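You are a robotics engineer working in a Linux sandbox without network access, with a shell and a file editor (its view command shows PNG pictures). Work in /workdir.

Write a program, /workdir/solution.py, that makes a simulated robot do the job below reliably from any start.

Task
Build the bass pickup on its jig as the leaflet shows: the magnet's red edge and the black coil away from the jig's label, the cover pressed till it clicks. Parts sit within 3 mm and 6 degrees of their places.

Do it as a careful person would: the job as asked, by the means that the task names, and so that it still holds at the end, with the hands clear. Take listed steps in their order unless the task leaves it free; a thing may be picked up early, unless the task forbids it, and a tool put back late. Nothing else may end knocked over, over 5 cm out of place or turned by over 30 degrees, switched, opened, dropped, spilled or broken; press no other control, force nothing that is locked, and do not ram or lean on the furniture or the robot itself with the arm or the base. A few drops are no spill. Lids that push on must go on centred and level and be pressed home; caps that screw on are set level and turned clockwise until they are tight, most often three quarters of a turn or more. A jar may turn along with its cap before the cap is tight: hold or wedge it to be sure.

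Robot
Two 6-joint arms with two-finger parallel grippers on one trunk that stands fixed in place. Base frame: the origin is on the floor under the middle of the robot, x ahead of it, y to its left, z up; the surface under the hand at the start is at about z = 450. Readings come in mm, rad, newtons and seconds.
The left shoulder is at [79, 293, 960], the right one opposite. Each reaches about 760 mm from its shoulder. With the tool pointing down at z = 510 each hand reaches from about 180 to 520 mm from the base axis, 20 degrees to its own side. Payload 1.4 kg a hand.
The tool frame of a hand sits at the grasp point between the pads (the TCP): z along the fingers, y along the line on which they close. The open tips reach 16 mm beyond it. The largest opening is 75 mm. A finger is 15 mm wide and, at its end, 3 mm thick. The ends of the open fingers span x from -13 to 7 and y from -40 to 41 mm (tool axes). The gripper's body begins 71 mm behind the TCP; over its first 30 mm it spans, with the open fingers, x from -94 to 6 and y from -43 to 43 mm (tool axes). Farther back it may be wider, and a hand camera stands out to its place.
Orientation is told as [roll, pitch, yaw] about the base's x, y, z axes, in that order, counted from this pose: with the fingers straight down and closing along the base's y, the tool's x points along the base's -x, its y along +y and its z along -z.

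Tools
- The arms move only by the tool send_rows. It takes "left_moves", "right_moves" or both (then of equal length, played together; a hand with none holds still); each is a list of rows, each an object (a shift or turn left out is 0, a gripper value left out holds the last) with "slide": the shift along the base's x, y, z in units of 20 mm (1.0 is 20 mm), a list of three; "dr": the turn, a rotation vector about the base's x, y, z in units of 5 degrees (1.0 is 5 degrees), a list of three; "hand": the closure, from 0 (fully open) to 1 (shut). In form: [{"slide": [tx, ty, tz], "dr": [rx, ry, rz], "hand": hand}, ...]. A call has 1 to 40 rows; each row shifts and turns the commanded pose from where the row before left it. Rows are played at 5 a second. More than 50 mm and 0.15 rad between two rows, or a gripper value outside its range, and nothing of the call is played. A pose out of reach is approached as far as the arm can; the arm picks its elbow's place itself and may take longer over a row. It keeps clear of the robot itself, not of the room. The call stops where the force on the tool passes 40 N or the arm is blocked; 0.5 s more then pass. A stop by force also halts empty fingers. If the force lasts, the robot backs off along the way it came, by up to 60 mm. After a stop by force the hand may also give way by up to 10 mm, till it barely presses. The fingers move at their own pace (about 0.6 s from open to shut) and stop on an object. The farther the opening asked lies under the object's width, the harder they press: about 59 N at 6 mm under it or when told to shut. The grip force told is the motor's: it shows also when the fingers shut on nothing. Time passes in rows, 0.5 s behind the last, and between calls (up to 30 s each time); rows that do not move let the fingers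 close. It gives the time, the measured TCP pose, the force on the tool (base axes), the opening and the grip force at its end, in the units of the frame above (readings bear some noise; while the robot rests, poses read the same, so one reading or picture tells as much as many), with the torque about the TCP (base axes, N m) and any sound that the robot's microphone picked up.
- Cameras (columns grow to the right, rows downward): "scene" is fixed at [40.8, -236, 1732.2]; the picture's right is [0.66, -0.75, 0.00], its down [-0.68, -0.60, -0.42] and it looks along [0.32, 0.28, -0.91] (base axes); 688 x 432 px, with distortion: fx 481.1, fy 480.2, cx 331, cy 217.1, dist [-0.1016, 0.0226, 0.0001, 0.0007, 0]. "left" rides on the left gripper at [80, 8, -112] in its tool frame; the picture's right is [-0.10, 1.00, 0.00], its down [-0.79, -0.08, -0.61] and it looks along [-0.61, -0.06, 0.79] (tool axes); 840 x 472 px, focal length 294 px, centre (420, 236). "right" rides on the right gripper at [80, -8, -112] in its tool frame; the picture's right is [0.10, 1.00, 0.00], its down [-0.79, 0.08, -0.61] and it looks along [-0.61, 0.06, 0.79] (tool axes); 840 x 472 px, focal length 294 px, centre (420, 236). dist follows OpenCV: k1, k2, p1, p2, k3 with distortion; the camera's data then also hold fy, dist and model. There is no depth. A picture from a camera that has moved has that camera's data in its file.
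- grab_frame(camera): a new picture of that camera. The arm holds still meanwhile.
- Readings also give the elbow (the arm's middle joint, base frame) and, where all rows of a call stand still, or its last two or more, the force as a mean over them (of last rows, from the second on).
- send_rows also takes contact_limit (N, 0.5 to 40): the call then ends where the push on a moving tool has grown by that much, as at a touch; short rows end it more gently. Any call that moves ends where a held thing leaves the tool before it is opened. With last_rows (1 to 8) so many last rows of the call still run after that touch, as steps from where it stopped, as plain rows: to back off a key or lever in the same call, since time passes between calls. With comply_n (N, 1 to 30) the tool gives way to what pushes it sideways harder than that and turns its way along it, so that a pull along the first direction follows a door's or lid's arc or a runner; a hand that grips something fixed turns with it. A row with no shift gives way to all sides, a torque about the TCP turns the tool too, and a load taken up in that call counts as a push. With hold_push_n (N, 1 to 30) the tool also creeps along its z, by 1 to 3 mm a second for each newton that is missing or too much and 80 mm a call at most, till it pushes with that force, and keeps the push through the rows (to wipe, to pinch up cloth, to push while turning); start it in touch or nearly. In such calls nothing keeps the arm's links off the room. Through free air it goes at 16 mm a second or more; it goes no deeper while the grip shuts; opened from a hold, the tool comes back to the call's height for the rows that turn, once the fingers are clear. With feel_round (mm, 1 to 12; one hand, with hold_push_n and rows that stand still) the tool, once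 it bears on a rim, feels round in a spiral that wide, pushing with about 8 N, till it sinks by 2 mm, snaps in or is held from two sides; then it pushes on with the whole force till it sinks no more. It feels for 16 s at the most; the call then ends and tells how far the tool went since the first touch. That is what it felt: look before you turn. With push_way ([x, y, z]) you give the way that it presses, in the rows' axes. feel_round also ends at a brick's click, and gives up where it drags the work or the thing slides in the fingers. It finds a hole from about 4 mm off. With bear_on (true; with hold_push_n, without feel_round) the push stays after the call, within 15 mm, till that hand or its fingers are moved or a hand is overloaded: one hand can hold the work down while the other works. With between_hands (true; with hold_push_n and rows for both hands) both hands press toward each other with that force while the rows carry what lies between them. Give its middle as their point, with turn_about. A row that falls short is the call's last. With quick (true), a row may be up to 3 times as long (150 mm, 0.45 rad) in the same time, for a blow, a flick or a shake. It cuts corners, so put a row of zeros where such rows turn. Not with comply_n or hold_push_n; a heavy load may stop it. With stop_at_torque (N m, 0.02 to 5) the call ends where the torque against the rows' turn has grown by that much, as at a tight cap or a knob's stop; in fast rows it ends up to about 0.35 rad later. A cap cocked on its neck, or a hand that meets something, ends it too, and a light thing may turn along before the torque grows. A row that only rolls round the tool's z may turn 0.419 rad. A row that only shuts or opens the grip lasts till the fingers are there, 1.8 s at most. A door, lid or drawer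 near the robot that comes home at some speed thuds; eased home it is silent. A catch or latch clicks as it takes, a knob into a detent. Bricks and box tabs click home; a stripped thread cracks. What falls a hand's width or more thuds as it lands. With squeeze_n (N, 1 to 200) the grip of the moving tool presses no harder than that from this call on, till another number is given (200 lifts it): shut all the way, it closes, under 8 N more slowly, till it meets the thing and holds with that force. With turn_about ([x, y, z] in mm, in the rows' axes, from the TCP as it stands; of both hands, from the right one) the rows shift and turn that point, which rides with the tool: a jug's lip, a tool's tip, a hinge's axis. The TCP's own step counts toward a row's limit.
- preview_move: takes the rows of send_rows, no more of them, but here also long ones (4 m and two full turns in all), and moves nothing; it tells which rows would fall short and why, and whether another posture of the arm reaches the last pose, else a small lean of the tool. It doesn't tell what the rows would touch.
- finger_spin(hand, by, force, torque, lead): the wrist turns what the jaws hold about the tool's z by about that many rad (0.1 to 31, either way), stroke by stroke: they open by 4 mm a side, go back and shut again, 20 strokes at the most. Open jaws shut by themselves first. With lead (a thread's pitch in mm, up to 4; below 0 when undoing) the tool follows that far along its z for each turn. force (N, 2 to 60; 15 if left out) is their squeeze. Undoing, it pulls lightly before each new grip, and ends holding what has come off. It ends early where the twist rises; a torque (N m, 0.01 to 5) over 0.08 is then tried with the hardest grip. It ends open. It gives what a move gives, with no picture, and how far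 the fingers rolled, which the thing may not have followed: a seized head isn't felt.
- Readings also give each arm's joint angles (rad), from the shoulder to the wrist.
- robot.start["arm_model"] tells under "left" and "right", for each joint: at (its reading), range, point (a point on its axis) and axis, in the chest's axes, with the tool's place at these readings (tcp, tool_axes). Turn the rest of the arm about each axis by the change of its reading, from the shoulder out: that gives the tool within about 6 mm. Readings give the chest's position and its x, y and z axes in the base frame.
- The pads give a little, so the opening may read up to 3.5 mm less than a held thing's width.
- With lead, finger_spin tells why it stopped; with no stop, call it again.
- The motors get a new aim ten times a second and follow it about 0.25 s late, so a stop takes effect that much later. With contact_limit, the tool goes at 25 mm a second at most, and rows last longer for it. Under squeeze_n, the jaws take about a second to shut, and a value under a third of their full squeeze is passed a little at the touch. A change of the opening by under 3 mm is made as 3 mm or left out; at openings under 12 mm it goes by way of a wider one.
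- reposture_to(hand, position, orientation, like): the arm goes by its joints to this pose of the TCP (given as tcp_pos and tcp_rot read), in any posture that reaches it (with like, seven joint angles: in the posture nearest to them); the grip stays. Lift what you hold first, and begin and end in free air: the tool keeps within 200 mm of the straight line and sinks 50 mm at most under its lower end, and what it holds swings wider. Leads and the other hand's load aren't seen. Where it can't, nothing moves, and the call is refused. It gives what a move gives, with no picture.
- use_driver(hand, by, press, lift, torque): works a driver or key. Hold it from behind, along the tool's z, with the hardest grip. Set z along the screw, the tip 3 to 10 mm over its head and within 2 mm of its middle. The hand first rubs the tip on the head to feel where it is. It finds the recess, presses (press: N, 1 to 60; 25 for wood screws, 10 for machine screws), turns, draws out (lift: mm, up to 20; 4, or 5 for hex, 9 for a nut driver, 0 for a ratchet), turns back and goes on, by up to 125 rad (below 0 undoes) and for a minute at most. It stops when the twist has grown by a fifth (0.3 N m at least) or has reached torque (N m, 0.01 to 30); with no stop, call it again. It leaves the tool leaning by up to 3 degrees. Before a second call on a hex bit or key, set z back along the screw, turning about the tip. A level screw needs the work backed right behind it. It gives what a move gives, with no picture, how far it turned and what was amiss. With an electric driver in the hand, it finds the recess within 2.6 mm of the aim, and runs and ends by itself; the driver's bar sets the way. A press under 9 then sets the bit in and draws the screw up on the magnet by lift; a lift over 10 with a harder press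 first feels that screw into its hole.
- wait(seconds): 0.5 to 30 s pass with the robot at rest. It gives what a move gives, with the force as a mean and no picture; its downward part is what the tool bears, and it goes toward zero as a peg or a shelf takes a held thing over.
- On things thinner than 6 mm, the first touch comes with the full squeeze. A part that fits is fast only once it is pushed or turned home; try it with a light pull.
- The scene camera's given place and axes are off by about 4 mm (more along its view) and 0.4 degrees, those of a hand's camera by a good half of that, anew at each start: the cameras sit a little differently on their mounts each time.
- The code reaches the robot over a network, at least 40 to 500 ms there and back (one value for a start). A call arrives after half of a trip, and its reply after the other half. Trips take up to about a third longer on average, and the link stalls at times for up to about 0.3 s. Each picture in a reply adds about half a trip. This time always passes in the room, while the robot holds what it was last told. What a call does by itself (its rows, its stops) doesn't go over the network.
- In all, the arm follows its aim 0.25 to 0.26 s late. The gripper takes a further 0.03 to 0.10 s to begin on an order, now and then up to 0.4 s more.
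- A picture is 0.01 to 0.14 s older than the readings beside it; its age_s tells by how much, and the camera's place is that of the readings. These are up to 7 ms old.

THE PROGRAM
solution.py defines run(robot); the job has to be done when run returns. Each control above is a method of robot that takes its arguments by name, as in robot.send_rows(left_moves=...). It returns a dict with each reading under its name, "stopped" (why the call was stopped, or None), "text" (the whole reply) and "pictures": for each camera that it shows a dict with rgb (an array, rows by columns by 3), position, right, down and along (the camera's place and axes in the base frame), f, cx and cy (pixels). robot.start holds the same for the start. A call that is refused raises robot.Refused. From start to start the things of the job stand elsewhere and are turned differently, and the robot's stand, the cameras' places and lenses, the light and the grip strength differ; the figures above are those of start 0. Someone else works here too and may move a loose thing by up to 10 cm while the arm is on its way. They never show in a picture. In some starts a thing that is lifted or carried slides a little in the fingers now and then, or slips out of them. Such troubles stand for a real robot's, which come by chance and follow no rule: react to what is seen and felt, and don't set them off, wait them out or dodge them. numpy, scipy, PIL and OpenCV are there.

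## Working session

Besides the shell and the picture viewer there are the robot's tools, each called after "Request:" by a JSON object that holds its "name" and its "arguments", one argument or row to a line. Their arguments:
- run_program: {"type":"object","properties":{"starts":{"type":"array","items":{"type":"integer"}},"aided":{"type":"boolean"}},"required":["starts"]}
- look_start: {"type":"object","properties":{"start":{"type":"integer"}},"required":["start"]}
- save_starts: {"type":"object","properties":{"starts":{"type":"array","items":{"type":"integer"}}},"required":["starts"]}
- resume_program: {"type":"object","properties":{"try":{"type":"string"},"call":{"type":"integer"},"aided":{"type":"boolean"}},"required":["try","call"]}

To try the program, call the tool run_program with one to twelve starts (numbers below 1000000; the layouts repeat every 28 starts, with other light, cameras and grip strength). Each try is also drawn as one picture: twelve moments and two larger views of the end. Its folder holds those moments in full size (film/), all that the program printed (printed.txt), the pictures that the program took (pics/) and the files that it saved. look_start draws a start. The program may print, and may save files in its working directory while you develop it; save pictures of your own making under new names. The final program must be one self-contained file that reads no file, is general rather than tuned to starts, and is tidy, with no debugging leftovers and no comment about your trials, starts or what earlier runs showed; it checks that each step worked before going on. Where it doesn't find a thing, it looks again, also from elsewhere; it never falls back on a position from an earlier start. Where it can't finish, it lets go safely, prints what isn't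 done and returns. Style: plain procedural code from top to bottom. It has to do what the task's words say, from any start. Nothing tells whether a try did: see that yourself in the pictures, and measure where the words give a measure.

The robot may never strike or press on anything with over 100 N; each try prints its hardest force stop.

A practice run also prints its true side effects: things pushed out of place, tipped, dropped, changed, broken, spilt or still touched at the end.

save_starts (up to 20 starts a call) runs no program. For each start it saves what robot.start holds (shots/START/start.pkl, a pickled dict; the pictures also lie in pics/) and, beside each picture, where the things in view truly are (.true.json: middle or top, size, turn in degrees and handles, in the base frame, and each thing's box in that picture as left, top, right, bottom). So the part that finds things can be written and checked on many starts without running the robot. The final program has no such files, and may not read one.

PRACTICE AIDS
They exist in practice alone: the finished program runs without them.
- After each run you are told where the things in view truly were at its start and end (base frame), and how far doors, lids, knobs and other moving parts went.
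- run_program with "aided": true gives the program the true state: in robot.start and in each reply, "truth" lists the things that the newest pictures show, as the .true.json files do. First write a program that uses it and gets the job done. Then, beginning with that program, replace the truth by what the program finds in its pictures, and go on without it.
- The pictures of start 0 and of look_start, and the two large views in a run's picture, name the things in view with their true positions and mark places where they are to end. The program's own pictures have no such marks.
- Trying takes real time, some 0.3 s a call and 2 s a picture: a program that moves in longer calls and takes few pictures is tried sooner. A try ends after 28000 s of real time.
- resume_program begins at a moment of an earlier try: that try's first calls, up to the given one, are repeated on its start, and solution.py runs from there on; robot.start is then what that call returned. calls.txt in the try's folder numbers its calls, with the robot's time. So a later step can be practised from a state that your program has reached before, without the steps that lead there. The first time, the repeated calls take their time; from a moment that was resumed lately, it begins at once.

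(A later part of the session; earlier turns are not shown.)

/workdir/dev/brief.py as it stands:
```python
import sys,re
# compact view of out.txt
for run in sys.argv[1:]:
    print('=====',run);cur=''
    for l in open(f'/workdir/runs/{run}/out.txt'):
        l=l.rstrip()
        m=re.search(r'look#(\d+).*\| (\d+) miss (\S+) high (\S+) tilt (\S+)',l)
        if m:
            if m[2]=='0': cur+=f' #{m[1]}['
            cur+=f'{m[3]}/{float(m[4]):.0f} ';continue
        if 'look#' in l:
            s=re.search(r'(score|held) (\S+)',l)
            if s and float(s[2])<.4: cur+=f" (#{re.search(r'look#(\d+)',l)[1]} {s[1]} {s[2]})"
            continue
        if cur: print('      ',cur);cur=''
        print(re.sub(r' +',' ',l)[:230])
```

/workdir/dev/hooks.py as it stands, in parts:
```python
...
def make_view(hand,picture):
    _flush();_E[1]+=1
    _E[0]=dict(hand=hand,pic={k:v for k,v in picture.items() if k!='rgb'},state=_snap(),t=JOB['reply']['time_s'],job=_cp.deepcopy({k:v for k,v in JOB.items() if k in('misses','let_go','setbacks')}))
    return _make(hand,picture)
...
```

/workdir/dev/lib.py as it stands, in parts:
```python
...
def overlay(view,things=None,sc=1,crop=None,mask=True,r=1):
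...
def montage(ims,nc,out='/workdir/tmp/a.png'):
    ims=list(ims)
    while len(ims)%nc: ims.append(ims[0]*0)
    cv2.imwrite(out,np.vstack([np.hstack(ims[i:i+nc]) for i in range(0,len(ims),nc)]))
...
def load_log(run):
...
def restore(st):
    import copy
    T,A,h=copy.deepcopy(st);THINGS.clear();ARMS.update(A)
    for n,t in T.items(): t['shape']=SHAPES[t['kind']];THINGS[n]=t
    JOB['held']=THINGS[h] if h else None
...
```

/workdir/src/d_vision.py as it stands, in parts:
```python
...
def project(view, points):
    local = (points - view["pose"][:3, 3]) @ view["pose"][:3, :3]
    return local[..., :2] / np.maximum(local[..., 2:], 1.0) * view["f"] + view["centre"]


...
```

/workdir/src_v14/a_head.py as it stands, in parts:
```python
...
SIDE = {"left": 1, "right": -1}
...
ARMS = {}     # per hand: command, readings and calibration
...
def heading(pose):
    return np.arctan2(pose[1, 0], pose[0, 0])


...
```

```bash
cd /workdir && cat src/f_plan.py; cat dev/lib.py dev/ed.py
```

```text
# ---------------------------------------------------------------- planning

LEANS = rad(np.arange(-45, 56, 5))
SKEWS = rad([0, 15, -15, 30, -30, 45, -45])
GAPS = (9.0, 6.0, 3.5)      # room between an open finger and the part
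DETOUR = 4.0                # cost of setting a part down and gripping it anew
BODY_FRONT, BODY_TOP = 179.0, 908.0
BULK = box_corners([[-94, -43, -110, 8, 43, -71], [-94, -30, -71, -70, 30, -50], [66, -21, -130, 92, 21, -104],
                    [-82, -38, -200, -6, 38, -110]]).reshape(-1, 3)


def gripper_points():
    """Points on the shut gripper, and how far each moves for one mm of opening."""
    points = []
    for z in np.r_[np.arange(FINGER_TIP, -30, -4), -38, -48, -60]:
        front, back, thickness = (np.interp(-z, -FINGER_PROFILE[:, 0], FINGER_PROFILE[:, k]) for k in (1, 2, 3))
        points += [(x, j * y, z, j / 2) for x in np.linspace(back, front + 0.5, min(2 + int((front - back) / 5), 9))
                   for y in (0, thickness) for j in BOTH]
    points += [tuple(point) + (0,) for point in BULK]
    points += [(x, y, z, 0) for x, z in ((92, -104), (79, -98), (92, -130), (66, -104)) for y in range(-21, 22, 7)]
    return np.array(points)


GRIPPER = gripper_points()


def gripper_at(tools, openings):
    points = GRIPPER[:, :3] + np.multiply.outer(np.multiply.outer(openings, GRIPPER[:, 3]), [0, 1, 0])
    return carry(tools, points)


def clearance(tools, openings, but=None):
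    """For each tool pose, the least room between the gripper and the bench or a known thing."""
    points = gripper_at(tools, np.broadcast_to(openings, len(tools))).astype(np.float32)
    margins = 0.03 * np.maximum(FINGER_TIP - 10 - GRIPPER[:, 2], 0)
    room = points[..., 2] - BENCH_Z + 2.5 * (margins == 0)
    for thing in THINGS.values():
        if thing is not but:
            corners = carry(thing["pose"], box_corners(thing["shape"]["boxes"]).reshape(-1, 3))
            near = ((points > corners.min(0) - 10) & (points < corners.max(0) + 10)).all(-1)
            local, boxes = carry(inv(thing["pose"]), points[near])[:, None], thing["shape"]["boxes"]
            outside = np.maximum(boxes[:, :3] - local, local - boxes[:, 3:])
            away = norm(np.maximum(outside, 0), axis=2) + np.minimum(outside.max(2), 0)
            room[near] = np.minimum(room[near], away.min(1))
    return (room - margins).min(1)


def reach_cost(hand, tools):
    """How near the arm comes to its limits, the bench and the robot's body; infinite beyond them."""
    stack = tools.reshape(-1, 4, 4)
    room = np.minimum(joint_room(joints_for(hand, stack)), joint_room(joints_for(hand, shift(z=50) @ stack)) + 0.02)
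    bulk = carry(stack, BULK)
    ahead = np.where(bulk[..., 2] < BODY_TOP + 30, bulk[..., 0], 999).min(1) - BODY_FRONT
    ahead = np.minimum(ahead, stack[:, 0, 3] - BODY_FRONT)
    above = bulk[..., 2].min(1) - BENCH_Z
    cost = 0.15 / np.maximum(room, 1e-3) + np.maximum(1 - ahead / 12, 0) ** 2 + np.maximum(1 - above / 12, 0) ** 2
    return np.where((room > 0.03) & (ahead > -10) & (above > 2), cost, np.inf).reshape(tools.shape[:-2])


def pose_cost(hand, tools, openings, but=None):
    """The cost of reach and of tight room together."""
    cost = reach_cost(hand, tools)
    able = np.isfinite(cost)
    room = clearance(tools[able], np.broadcast_to(openings, cost.shape)[able], but)
    cost[able] += np.where(room > 0, 3 * np.maximum(1 - room / 4.5, 0) ** 2, np.inf)
    return cost


def lean_cost(tools):
    """An upright hand sees best where a part goes."""
    return ((np.arcsin(-tools[..., 2, 0]) + rad(5)) / rad(28)) ** 2


def grasps_of(kind):
    """Tool poses in a part's frame, with the widths there and their costs."""
    grasps, widths, costs = [], [], []
    for x, y, z, yaw, width, cost in GRIPS[kind]:
        for turn in (yaw, yaw + np.pi)[:1 if kind == "pole" else 2]:
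            for lean in LEANS:
                lift = 5 * abs(np.sin(lean)) * (kind != "pole")
                grasps.append(hand_pose(x, y, z + lift, turn, lean) @ shift(-0.6, 0, -FINGER_TIP))
                widths.append(width)
                costs.append(cost + (x * np.cos(turn) + y * np.sin(turn)) / 30)
    return np.array(grasps), np.array(widths), np.array(costs)


def same_turns(kind):
    """The turns about its upright axis that leave a part as it was."""
    return spin(2, rad(np.arange(0, 360, {"pole": 15, "magnet": 360}.get(kind, 180))))


def same_poses(thing):
    """The poses that describe the thing equally well: a pole may be rolled, or turned end for end."""
    pose = thing["pose"]
    if thing["kind"] != "pole":
        return pose[None]
    ends = [pose, pose @ shift(z=POLE_HEIGHT) @ spin(0, np.pi)]
    if abs(pose[2, 2]) > 0.95:
        return ends[int(pose[2, 2] < 0)] @ same_turns("pole")
    return np.array([end @ spin(2, np.arctan2(end[2, 1], end[2, 0]) + half) for end in ends for half in (0, np.pi)])


def free_spots(thing):
    """Poses in which the thing could lie on the bare bench, each with a cost for being crowded."""
    taken = ~JOB["bare"] & ~footprint(thing, 10)
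    for other in THINGS.values():
        if other is not thing:
            taken |= footprint(other, 0)
    room = cv2.distanceTransform((~taken).astype(np.uint8), cv2.DIST_L2, 3) * CELL
    pitch = 50 if thing["kind"] == "pole" else 25
    spots = np.array([on_bench(x, y, turn) for x in range(270, 560, pitch) for y in range(-300, 301, pitch)
                      for turn in rad(np.arange(0, 360, 30))])
    half_x, half_y = thing["shape"]["size"][:2]
    points = [(x, y, 0) for x in np.linspace(-half_x, half_x, 7) for y in (-half_y, 0, half_y)]
    margins = sample(room, cell_of(carry(spots, points))).min(1)
    return spots[margins > 14], (30 / margins[margins > 14]) ** 2


def places_for(step):
    """The poses that complete a step, as offsets from the part that it builds on."""
    return shift(*step["at"]) @ same_turns(step["kind"])


def placing_cost(hand, thing, step, grasps, widths):
    """The cost of each way to complete the step (rows) with each grasp (columns)."""
    tools = (THINGS[step["on"]]["pose"] @ places_for(step) @ shift(z=step["drop"] + 1))[:, None] @ grasps
    return pose_cost(hand, tools, widths + 7, thing) + lean_cost(tools)


def stopovers(thing, step):
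    """Free spots from which the step can be completed, with the cost of doing so."""
    grasps, widths, costs = grasps_of(thing["kind"])
    spots, crowding = free_spots(thing)
    remaining = np.full(len(spots), np.inf)
    for hand in SIDE:
        placing = placing_cost(hand, thing, step, grasps, widths).min(0) + costs
        best = np.argsort(placing)[:12]
        for turn in same_turns(thing["kind"])[::6]:
            again = reach_cost(hand, spots[:, None] @ turn @ grasps[best])
            remaining = np.minimum(remaining, (again + placing[best]).min(1))
    able = np.isfinite(remaining)
    return spots[able], (remaining + crowding + DETOUR)[able]


def within_reach(hand, tool):
    """Asks the robot whether it could play this pose, coming from above."""
    arm = ARMS[hand]
    q = joints_for(hand, tool)
    goal = tool_at(hand, q - joint_error(hand, q), True)
    path = [arm["command"], joints_for(hand, shift(z=70) @ goal, True)]
    poses = [tool_at(hand, q, True) for q in np.linspace(*path, 5)] + [shift(z=-3) @ goal]
    if np.isnan(poses).any():
        return False
    reply = JOB["robot"].preview_move(**{hand + "_moves": [row_between(a, b) for a, b in zip(poses, poses[1:])]})
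    return "would fall short" not in reply["text"]


def choose_grasp(thing, step):
    """The best way to pick the thing up for this step, or None."""
    grasps, widths, costs = grasps_of(thing["kind"])
    spots, remaining = stopovers(thing, step)
    poses = same_poses(thing)
    options = []
    for hand in SIDE:
        onward = placing_cost(hand, thing, step, grasps, widths).min(0)
        for skew in SKEWS[:1 if thing["kind"] in ("pole", "ring") else None]:
            if abs(skew) / rad(10) + 2 * (skew != 0) > min([option[0] for option in options], default=np.inf):
                break
            approaches = grasps.copy()
            approaches[:, :3, :3] = spin(2, skew)[:3, :3] @ grasps[:, :3, :3]
            approaches[:, :3, 3] = carry(grasps, [[0, 0, FINGER_TIP]])[:, 0] - FINGER_TIP * approaches[:, :3, 2]
            for gap in GAPS:
                openings = np.minimum(widths / np.cos(skew) + 16 * abs(np.tan(skew)) + 2 * gap, FULL_OPENING)
                picking = pose_cost(hand, poses[:, None] @ approaches, openings) + costs
                picking += abs(skew) / rad(10) + 2 * (skew != 0) + 0.3 * lean_cost(grasps) + 3 / gap
                for flat in np.argsort(picking, axis=None)[:60]:
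                    p, g = np.unravel_index(flat, picking.shape)
                    if np.isfinite(picking[p, g]):
                        further = onward[g]
                        if further > DETOUR and len(spots):
                            further = min(further, (reach_cost(hand, spots @ grasps[g]) + remaining).min())
                        options.append((picking[p, g] + further + RNG.uniform(0, JOB["setbacks"]), {
                            "hand": hand, "pose": poses[p], "approach": approaches[g], "grasp": grasps[g],
                            "opening": openings[g], "width": widths[g], "gap": gap}))
    for cost, plan in sorted(options, key=lambda option: option[0])[:25]:
        if np.isfinite(cost) and within_reach(plan["hand"], plan["pose"] @ plan["approach"]):
            return dict(plan, cost=cost)
    return None


def choose_place(hand, step):
    """Where the held thing goes next: a thing to go by, an offset from it, and whether that ends the step."""
    thing = JOB["held"]
    grasp = inv(thing["grip"])
    options = [(cost, THINGS[step["on"]], offset, True) for offset, cost in zip(
        places_for(step), placing_cost(hand, thing, step, grasp[None], thing["width"])[:, 0])]
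    if min(option[0] for option in options) > DETOUR:
        spots, remaining = stopovers(thing, step)
        costs = pose_cost(hand, spots @ grasp, thing["width"] + 10, thing) + remaining
        options += [(cost, THINGS["jig"], inv(THINGS["jig"]["pose"]) @ spot, False) for spot, cost in zip(spots, costs)]
    for cost, base, offset, final in sorted(options, key=lambda option: option[0])[:25]:
        if np.isfinite(cost) and within_reach(hand, base["pose"] @ offset @ shift(z=step["drop"] * final) @ grasp):
            return base, offset, final
    return None


# dev: loads src parts into one namespace
import glob,pickle,sys,time,os
def load_src(ns,upto='z'):
    for f in sorted(glob.glob('/workdir/src/*.py')):
        if os.path.basename(f)[0]<=upto: exec(compile(open(f).read(),f,'exec'),ns)
load_src(globals())
np.set_printoptions(precision=2,suppress=True,linewidth=170)
class FakeRobot: pass
def load_survey(run):
    out,st,cams=pickle.load(open(f'/workdir/runs/{run}/survey.pkl','rb'))
    r=FakeRobot();r.start=dict(st,pictures=cams);set_up(r)
    for o in out: o['pic']['rgb']=cv2.imdecode(o['pic']['rgb'],1)
    return out
def survey_views(run):
    out=load_survey(run);V=[]
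    for o in out:
        a=ARMS[o['hand']];a['q']=o['q'];a['opening']=o['opening']
        v=make_view(o['hand'],o['pic']);v['tag']=o['tag'];V.append(v)
    return V
def truth(start):
    import json
    T=[]
    for f in glob.glob(f'/workdir/shots/{start%28}/**/*.true.json',recursive=True):
        d=json.load(open(f));d=d if isinstance(d,list) else d['things']
        for t in d:
            if not any(t['name']==u['name'] and t['centre']==u['centre'] for u in T): T.append(t)
    return T
def overlay(view,things=None,sc=1,crop=None,mask=True,r=1):
    im=view['rgb'][...,::-1].copy();o=np.zeros(2)
    if mask:
        e=cv2.morphologyEx(view['free'].astype(np.uint8),cv2.MORPH_GRADIENT,np.ones((2,2)));im[e>0]=(0,255,0)
    if crop is not None:
        o=np.clip(np.array(crop[:2])-np.array(crop[2:])/2,0,np.array(im.shape[1::-1])-crop[2:]).astype(int);im=im[o[1]:o[1]+crop[3],o[0]:o[0]+crop[2]]
    im=cv2.resize(im,None,fx=sc,fy=sc,interpolation=cv2.INTER_CUBIC if sc>=1 else cv2.INTER_AREA)
    for t in (THINGS.values() if things is None else things):
        e=visible_edges(view,t)
        for p in project(view,carry(t['pose'],e[:,:3])): cv2.circle(im,tuple((((p-o+.5)*sc-.5)*16).astype(int).tolist()),int(12*r),(255,0,255),-1,cv2.LINE_AA,4)
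    return im
def montage(ims,nc,out='/workdir/tmp/a.png'):
    ims=list(ims)
    while len(ims)%nc: ims.append(ims[0]*0)
    cv2.imwrite(out,np.vstack([np.hstack(ims[i:i+nc]) for i in range(0,len(ims),nc)]))
def calibrated(run,tag='cal'):
    V=survey_views(run);T,E,B=pickle.load(open(f'/workdir/tmp/{tag}_{run}.pkl','rb'))
    for n,t in T.items(): t['shape']=SHAPES[t['kind']];THINGS[n]=t
    for h in SIDE: ARMS[h]['errors']=E[h]
    for v,b in zip(V,B): v['bias']=b;place_view(v)
    return V
def save_cal(run,V,tag='cal'): pickle.dump((dict(THINGS),{h:ARMS[h]['errors'] for h in SIDE},[v['bias'] for v in V]),open(f'/workdir/tmp/{tag}_{run}.pkl','wb'))
def ortho_img(V,pose,hx,hy,z,res=.33,grid=10):
    G=np.stack(np.meshgrid(np.arange(-hx,hx,res),np.arange(hy,-hy,-res),[z],indexing='xy'),-1)[:,:,0];G=carry(pose,G)
    A=0;W=1e-9
    for v in V:
        p=project(v,G).astype(np.float32);w=sample(v['free'],p)*(200/norm(G-v['pose'][:3,3],axis=2))**6
        A=A+w[...,None]*tones(v,cv2.remap(v['rgb'],p[...,0],p[...,1],1));W=W+w
    im=np.clip(np.exp(A/W[...,None])*135-10,0,255).astype(np.uint8)[...,::-1].copy()
    for x in np.arange(-200,201,grid):
        for y in np.arange(-200,201,grid): cv2.circle(im,(int((x+hx)/res),int((hy-y)/res)),1 if x or y else 3,(255,0,255),-1)
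    return im
TN={'base plate':'plate','bar magnet':'magnet','black coil':'black coil','cream coil':'cream coil','mounting ring':'ring','pickup cover':'cover'}
def centre(t): return carry(t['pose'],[0,0,{'plate':9.5}.get(t['kind'],t['shape']['size'][2]/2)])
def tilt(t): return np.degrees(np.arccos(t['pose'][2,2]))
def truth_frame(run):
    TT=truth(int(run.split('start')[1]));T={TN[t['name']]:t for t in TT if t['name'] in TN and TN[t['name']] in THINGS}
    B=np.array([centre(THINGS[n])[:2] for n in T]);A=np.array([T[n]['centre'][:2] for n in T])
    a,b=A-A.mean(0),B-B.mean(0);th=np.arctan2((a[:,0]*b[:,1]-a[:,1]*b[:,0]).sum(),(a*b).sum())
    G=shift(*B.mean(0))@spin(2,th)@shift(*-A.mean(0))
    return G,[dict(t,centre=carry(G,t['centre'])) for t in TT]
def load_log(run):
    global LOG,PICS
    f=open(f'/workdir/runs/{run}/log.pkl','rb');LOG=[]
    try:
        while 1: LOG.append(pickle.load(f))
    except (EOFError,pickle.UnpicklingError): pass
    if isinstance(LOG[0],tuple): LOG=LOG[0][0]
    for e in LOG: e['pic'].pop('rgb',0)
    PICS=sorted((p for p in glob.glob(f'/workdir/runs/{run}/pics/*.png') if '/000_' not in p),key=lambda p:int(os.path.basename(p).split('_')[0]))
    JOB.update(held=None,misses=[],clicked=False,robot=None,lost={},setbacks=0);return LOG,None
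def restore(st):
    import copy
    T,A,h=copy.deepcopy(st);THINGS.clear();ARMS.update(A)
    for n,t in T.items(): t['shape']=SHAPES[t['kind']];THINGS[n]=t
    JOB['held']=THINGS[h] if h else None
def log_view(k,after=True):
    e=LOG[k];restore(e['after'] if after and 'after' in e and 'survey' not in e else e['state'])
    v=make_view(e['hand'],dict(e['pic'],rgb=cv2.imread(PICS[k])[...,::-1].copy()))
    if JOB['held']: JOB['held']['pose']=v['tool']@JOB['held']['grip']
    return v
def show(run,ks,nc=2,sc=2,size=(420,280),c=(420,170),**kw):
    load_log(run);ims=[]
    for k in ks:
        im=overlay(log_view(k),sc=sc,crop=c+size,**kw);cv2.putText(im,str(k),(5,25),0,.8,(0,255,255),2);ims.append(im)
    montage(ims,nc)

def trace(*a): pass
def trace2(step,score,pose,n): print(f"{score:.2f}@{nearest_place({'pose':pose},step)[1][2]:.0f}:{n}",end='\n' if nearest_place({'pose':pose},step)[1][2]>17.3 else ' ')
def log_survey(run,last=27,redo=True):
    L,_=load_log(run);V=[log_view(k,False) for k in range(last-27,last+1)]
    JOB.update(L[last].get('job',{'let_go':{}}))
    if redo:
        step=next(s for s in STEPS if not done(s));find_everything(V,step)
        print(' '.join(f"{n[:7]}:{t['score']:.2f}"+'^'*int(t['freedom'] is PROPPED or t['freedom'] is FALLEN) for n,t in THINGS.items() if 'score' in t and (t['loose'] or n=='rest')))
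    return V
def sub(f,a,b,c=1):
    s=open(f).read()
    assert s.count(a)>=1,(f,a)
    assert c!=1 or s.count(a)==1,(f,a,s.count(a))
    open(f,'w').write(s.replace(a,b))
def between(f,a,b,new):
    s=open(f).read();i=s.index(a);j=s.index(b,i) if b else len(s)
    open(f,'w').write(s[:i]+new+s[j:])
A,B,C,D,F,P,G,J,H=['/workdir/'+x for x in 'src/a_head.py src/b_arm.py src/c_shapes.py src/d_vision.py src/e_find.py src/f_plan.py src/g_act.py src/h_job.py dev/hooks.py'.split()]
```

```bash
cd /workdir && python dev/brief.py 022_start6 | cut -c1-170 | head -170
```

```text
===== 022_start6
 141 SURVEY#27 True cover:0.80 ring:0.81 cream c:0.68 black c:0.76 magnet:0.81 plate:0.77^ pole 1:0.54 pole 2:0.54 pole 3:0.53 pole 4:0.51 pole 5:0.50 pole 6:0.48 pole 7:
 141 PLAN plate right 0.95 (272,71) yaw118 lean-0 tip [-10. 0. 4.] skew 0.00 open 66
        #29[0.8/1  #30[1.8/0 0.5/0 
 197 pick True open 47.00 off [-0.3 0. 0.3 0. 0.1 0. ]
 197 to ('jig', True, '(413,-42) yaw91 lean0')
        #34[1.7/2 1.0/2 0.3/2 
 222 dip True 7.09 [-2.69 -1.82 -7.04] [-0.4, -0.8, -0.3]
 226 enter True [ 0.1 0.4 0.6 0. 0. -0. ] [-2.0, -1.6, 0.1]
 232 place True
 232 SEATED plate True [ 0.1 0.4 0.3 0. 0. -0.1]
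 232 PLAN magnet right 4.27 (281,-232) yaw4 lean-20 tip [0. 0. 4.] skew 0.00 open 31
        #40[2.1/1  #41[1.9/2 
 255 dip True 0.77 [-1.71 -0.6 -1.7 ] [-0.6, 0.5, -0.8]
       2.0/-0 0.8/-0 
 264 pick True open 12.20 off [-0.7 -0. -0.6 -0. -0. 0. ]
 264 to ('plate', True, '(413,-38) yaw-89 lean-20')
        #46[2.4/2 1.5/2 1.4/2 1.5/3 1.5/3 1.5/3 1.2/3 
 307 dip True 8.38 [-2.92 -0.63 -8.34] [1.1, 0.1, -0.7]
 309 enter True [ 0.4 0.4 1.1 0. -0. 0.3] [1.4, -1.0, -1.2]
 316 place True
 316 SEATED magnet True [ 0.1 0.5 -0.5 -0.8 -0. -0.1]
 316 PLAN cream coil right 2.13 (524,-91) yaw6 lean15 tip [-10. 0. 4.] skew 0.00 open 41
        #56[4.2/5 
 339 dip True 4.26 [-4.2 -0.95 -3.86] [-0.5, 0.5, -0.2]
       5.0/1 2.2/2  #59[3.2/4 
 360 dip False 3.43 [ 0.33 -0.22 -2.79] [-1.9, -0.9, -1.0]
       2.6/2 
 370 dip True 0.58 [-0.45 1. -0.19] [-1.4, -0.8, -0.4]
       2.5/1 1.0/2 
 379 !!CUT stopped in row 10 (right hand): the held thing left the tool; the commanded pose is now the measured one
 380 LOST cream coil 0.00 [537.49 -89.39 784.6 ]
 380 pick False open 0.00 off
 525 SURVEY#90 True cover:0.76 ring:0.86 black c:0.74 rest:0.81 cream c:0.75 pole 1:0.57 pole 2:0.56 pole 3:0.54 pole 4:0.52 pole 5:0.49 pole 6:0.49 pole 7:0.45 pole 8:0.
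 525 built plate:0.84 magnet:0.85
 525 PLAN cream coil right 2.14 (517,-87) yaw-1 lean15 tip [-10. 0. 4.] skew 0.00 open 41
        #92[1.0/1  #93[0.9/3 
 572 dip True 2.24 [-1.99 -0.47 -4.77] [2.5, 1.4, 0.1]
       0.9/-2 
 581 dip True -0.97 [1.62 0.61 1.79] [-3.1, -1.6, -0.4]
       0.8/0 
 588 pick True open 22.00 off [0. 0. 0.1 0. 0.1 0. ]
 588 to ('plate', True, '(425,-46) yaw91 lean15')
        #98[2.0/3 1.0/3 0.4/3 
 618 dip True 8.38 [-2.24 -2.16 -8.31] [0.3, -0.9, -0.8]
 621 enter True [ 0.3 -0.2 0.9 0.2 0. -0.1] [-1.2, -0.6, -0.8]
 627 place True
 627 SEATED cream coil True [-0. 0.1 0.5 -0.4 -0. -0.1]
 627 PLAN black coil right 2.82 (494,-233) yaw33 lean-0 tip [-10. 0. 7.] skew 0.00 open 41
        #104[0.5/4 
 648 dip True 3.01 [-1.58 0.09 -4.8 ] [0.8, -0.6, -0.3]
       0.6/-1  #106[1.2/4 
 661 dip True 3.22 [-5.22 -0.52 -3.19] [-1.8, -0.8, 0.0]
       1.9/1 1.0/1 
 670 pick True open 22.00 off [-0.2 0. 1.2 0. -0.3 0. ]
 670 to ('plate', True, '(401,-42) yaw91 lean-1')
        #111[1.5/5 
 689 dip True 4.42 [-3.33 -3.2 -7.48] [-1.6, -2.0, -0.1]
       1.1/-2 0.3/-2 
 698 dip True 3.60 [-1.21 -0.94 -3.83] [-0.8, 0.0, -0.3]
 700 enter True [ 0.4 -0.2 3.7 0.2 0.5 0.2] [1.9, 1.1, -0.6]
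 706 place True
 706 SEATED black coil True [ 0.1 -0.4 0.1 1. -0.1 -0.1]
 706 PLAN pole 1 left 1.03 (392,260) yaw-90 lean-5 tip [ 0. 0. 14.] skew 0.00 open 28
        #117[3.5/-0 1.5/-1  #119[2.9/1 0.8/1 
 738 pick True open 8.00 off [0.1 0. 1.1 0. 0.6 0. ]
 738 to ('black coil', True, '(403,-59) yaw61 lean-5')
        #123[2.4/2 0.7/2 0.9/3 0.9/3 0.3/3 
 775 dip True 8.47 [-1.35 3.08 -7.96] [1.5, -2.0, -0.5]
        (#128 held 0.00)
 778 enter True [0.9 1.2 9.7 0. 0.2 0.1] [-0.2, 0.6, -0.9]
 783 place True
 783 SEATED pole in hole 1 of the black coil True [ 0. 0.1 -0.2 -0.5 -0. -0. ]
 783 PLAN pole 2 none
 783 PLAN pole 3 left 1.48 (580,203) yaw-120 lean-10 tip [ 0. 0. 15.] skew 0.00 open 28
        #131[2.4/-1  #132[0.7/-3 
 824 dip True -2.35 [ 2.02 -0.62 6.03] [5.0, -2.5, 0.0]
       1.6/2 2.1/2 3.5/5 
 840 dip True 3.64 [-2.42 2.34 -4.22] [-4.0, 0.8, -0.3]
       2.3/0 0.1/1 
 849 pick True open 8.00 off [-0.3 0. 0.5 0. 0.5 0. ]
        (#138 held 0.00)
 849 to ('black coil', True, '(403,-39) yaw61 lean-9')
        (#139 held 0.00) #140[1.0/4 
 868 dip True 2.63 [-2.89 1.81 -2.52] [-0.1, 0.6, 0.3]
       1.8/1 1.5/2 1.5/2 1.5/2 1.4/2 1.4/2 0.7/2 
 893 dip True 7.28 [-2.22 1.09 -7.22] [-1.0, 0.8, 0.6]
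        (#148 held 0.00)
 896 enter True [ 0.4 0.9 10.1 0.1 -0. -0.1] [0.2, 0.2, 0.6]
 901 place True
 901 SEATED pole in hole 2 of the black coil True [ 0. 0.2 0.2 -0.7 0.3 0. ]
 901 PLAN pole 2 left 0.98 (266,-16) yaw30 lean-10 tip [ 0. 0. 15.] skew 0.00 open 28
        #151[1.3/-1  #152[2.1/-2 1.5/-2 1.6/-2 1.6/-2 1.6/-2 1.8/-2 1.9/-2 0.9/-2 
 944 pick True open 8.00 off [ 0.4 0. -1.6 0. -0.1 0. ]
        (#160 held 0.00)
 944 to ('black coil', True, '(403,-20) yaw61 lean-10')
        (#161 held 0.00) #162[1.7/-1 1.2/-1 0.9/-0 2.3/-0 0.9/-0 0.1/-0 
 972 dip True 5.00 [-1.07 1.17 -5.63] [-1.2, 0.9, -0.6]
        (#168 held 0.00)
 975 enter True [ 0.5 0.6 10. -0. 0. 0. ] [-0.2, 0.8, 0.8]
 980 place True
 980 SEATED pole in hole 3 of the black coil True [ 0. 0.2 0.4 -0.8 0.4 -0. ]
 980 PLAN pole 4 right 0.90 (415,-165) yaw105 lean-5 tip [ 0. 0. 14.] skew 0.00 open 28
        #171[0.9/5 
 1013 dip True 3.68 [-2.12 -1.58 -4.6 ] [0.1, 0.0, 0.3]
       1.2/-0  #173[1.2/4 
 1026 dip True 2.95 [-2.41 -0.89 -3.28] [-1.2, -0.6, -0.9]
       1.3/1 1.2/1 
 1035 pick True open 8.00 off [-0.2 0. 1.2 0. -0.1 0. ]
 1035 to ('black coil', True, '(402,-6) yaw-59 lean-5')
        #178[1.4/5 
 1060 dip True 4.39 [-2.92 -1.25 -6.57] [-2.4, -1.6, 0.4]
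       0.8/-1 0.3/-1 
 1075 dip True 4.84 [-2.61 -1.22 -6.9 ] [-2.1, -2.5, -0.2]
        (#181 held 0.00)
 1078 enter True [-0.3 1. 13.5 0.1 -0.4 0.1] [-1.1, -0.9, 0.3]
 1083 place True
 1083 SEATED pole in hole 4 of the black coil True [-0.1 -0. -0.8 -0. -0.2 0. ]
 1083 PLAN pole 5 right 1.31 (555,-136) yaw-90 lean-10 tip [ 0. 0. 15.] skew 0.00 open 28
        #184[2.5/3  #185[2.7/3 
 1110 dip True 1.64 [-0.38 0.88 -0.95] [4.7, 0.4, -0.4]
       2.0/1 1.2/2 
 1118 pick True open 8.00 off [-1.2 0. 1.4 0. -0.2 0. ]
        (#188 held 0.00)
 1118 to ('cream coil', True, '(426,-63) yaw-59 lean-10')
        (#189 held 0.00) #190[1.6/4 
 1137 dip True 2.85 [-1.73 0.77 -2.33] [0.4, -0.6, -0.8]
       1.8/1 0.7/1 0.7/1 0.3/1 
 1160 dip True 6.29 [ -2.51 -0.46 -10.4 ] [-0.1, 1.0, -0.5]
        (#195 held 0.00)
 1163 enter True [-0.5 0.6 13.4 -0.3 -0.6 -0.2] [0.7, -0.5, -0.6]
 1168 place True
 1168 SEATED pole in hole 1 of the cream coil True [ 0.1 -0. -0.1 -0.1 0.1 0. ]
 1168 PLAN pole 6 left 2.86 (608,120) yaw-135 lean-30 tip [ 0. 0. 14.] skew 0.00 open 28
        #198[1.1/-0  #199[2.9/-9 
 1207 dip True -8.14 [ 1.99 -0.51 7.57] [-1.9, 1.7, -0.2]
       3.5/-2 2.0/-0 1.0/1 
 1218 pick True open 8.00 off [-0.8 0. 0.6 0. 0.1 0. ]
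 1218 to ('cream coil', True, '(429,-35) yaw61 lean-31')
        #205[1.7/1 0.6/-2 1.0/-1 0.8/-0 0.2/-0 
 1254 dip True 5.48 [-2.04 2.19 -6.56] [0.0, -0.3, -0.9]
        (#210 held 0.00)
 1258 enter True [-0.8 -0.2 8.9 -0.1 0.8 -0.1] [1.9, -0.3, 0.2]
 1263 place True
 1263 SEATED pole in hole 2 of the cream coil True [-0.1 0.1 0.2 -0.1 -0.2 0. ]
 1263 PLAN pole 7 right 0.95 (362,-130) yaw15 lean-5 tip [ 0. 0. 14.] skew 0.00 open 28
        #213[2.8/3  #214[2.8/3 
 1293 dip True 1.68 [-1.48 -0.44 -1.36] [-0.4, -1.5, -0.5]
       2.9/1 1.0/1 
 1302 pick True open 8.00 off [ 0.8 0. 0.8 0. -0. 0. ]
 1302 to ('cream coil', True, '(423,-21) yaw136 lean-5')
        #219[1.4/4 
 1322 dip True 2.62 [-2.26 -0.91 -6.35] [0.2, 0.3, 0.0]
       1.9/-3 0.4/-2 
 1332 dip True 3.53 [-2.08 0.38 -4.75] [1.4, 0.3, 0.5]
        (#222 held 0.00)
 1335 enter True [ 0.7 -0.5 12.4 0.1 0.4 -0.4] [-0.2, -1.1, -0.4]
 1340 place True
 1340 SEATED pole in hole 3 of the cream coil True [ 0. -0. -0.1 -0.2 -0. -0. ]
 1340 PLAN pole 8 right 3.23 (401,-130) yaw-90 lean-25 tip [ 0. 0. 14.] skew 0.00 open 28
        #225[4.0/2 2.1/0  #227[3.3/3 
 1374 dip True 2.10 [-1.36 -0.03 -2.41] [0.5, 0.1, -0.8]
       4.1/0 3.2/0 2.9/0 2.9/0 2.6/0 2.4/0 2.6/0 2.6/0 2.4/0 2.0/0 
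 1400 pick True open 8.00 off [-1.9 0. -0.7 0. 0.6 0. ]
        (#238 held 0.00)
 1400 to ('cream coil', True, '(427,-8) yaw-59 lean-24')
        (#239 held 0.00) #240[2.3/1 3.8/-2 0.9/-1 2.7/-1 0.4/-1 
 1428 dip True 4.75 [-2.11 -0.56 -4.78] [-0.7, -0.3, 1.3]
        (#245 held 0.00)
 1431 enter True [-1. -0.2 11.8 -0. -0.8 -0.1] [0.9, -0.7, -0.3]
```

```bash
cd /workdir && ls runs/022_start6 runs/022_start6/film; du -sh runs; df -h /workdir | tail -1; ls runs | tail -20
```

```text
runs/022_start6:
calls.txt
film
film.png
log.pkl
out.txt
pics
printed.txt
solution.py

runs/022_start6/film:
00_0s.png
01_44s.png
02_100s.png
03_172s.png
04_246s.png
05_389s.png
06_556s.png
07_852s.png
08_1002s.png
09_1176s.png
10_1456s.png
11_1692s.png
5.3G	runs
/dev/vda        252G  6.8G   75G   9% /
021_start10
021_start13
021_start17
021_start18
021_start2
021_start21
021_start3
021_start4
021_start6
021_start7
021_start9
022_start0
022_start10
022_start13
022_start2
022_start21
022_start3
022_start4
022_start6
022_start9
```

```bash
cd /workdir && cat > tmp/q1.py <<'E'
exec(open('/workdir/dev/lib.py').read())
ims=[]
for run in ['022_start6','022_start0','022_start21','022_start3','022_start4','022_start9']:
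    load_log(run)
    T,A,h=LOG[27]['after']
    print(run,np.degrees(heading(T['jig']['pose'])).round())
    for k in (1,15):
        restore(LOG[k]['state']);e=LOG[k]
        for h in SIDE: ARMS[h]['errors']=A[h]['errors']
        v=make_view(e['hand'],dict(e['pic'],rgb=cv2.imread(PICS[k])[...,::-1].copy()))
        p=project(v,T['jig']['pose'][:3,3])
        im=overlay(v,[],sc=2,crop=(p[0],p[1],240,130),mask=False);cv2.putText(im,run,(5,25),0,.8,(0,255,255),2);ims.append(im)
montage(ims,4)
E
python tmp/q1.py
```

```text
022_start6 -89.0
022_start0 -88.0
022_start21 -90.0
022_start3 -90.0
022_start4 -91.0
022_start9 -89.0
```

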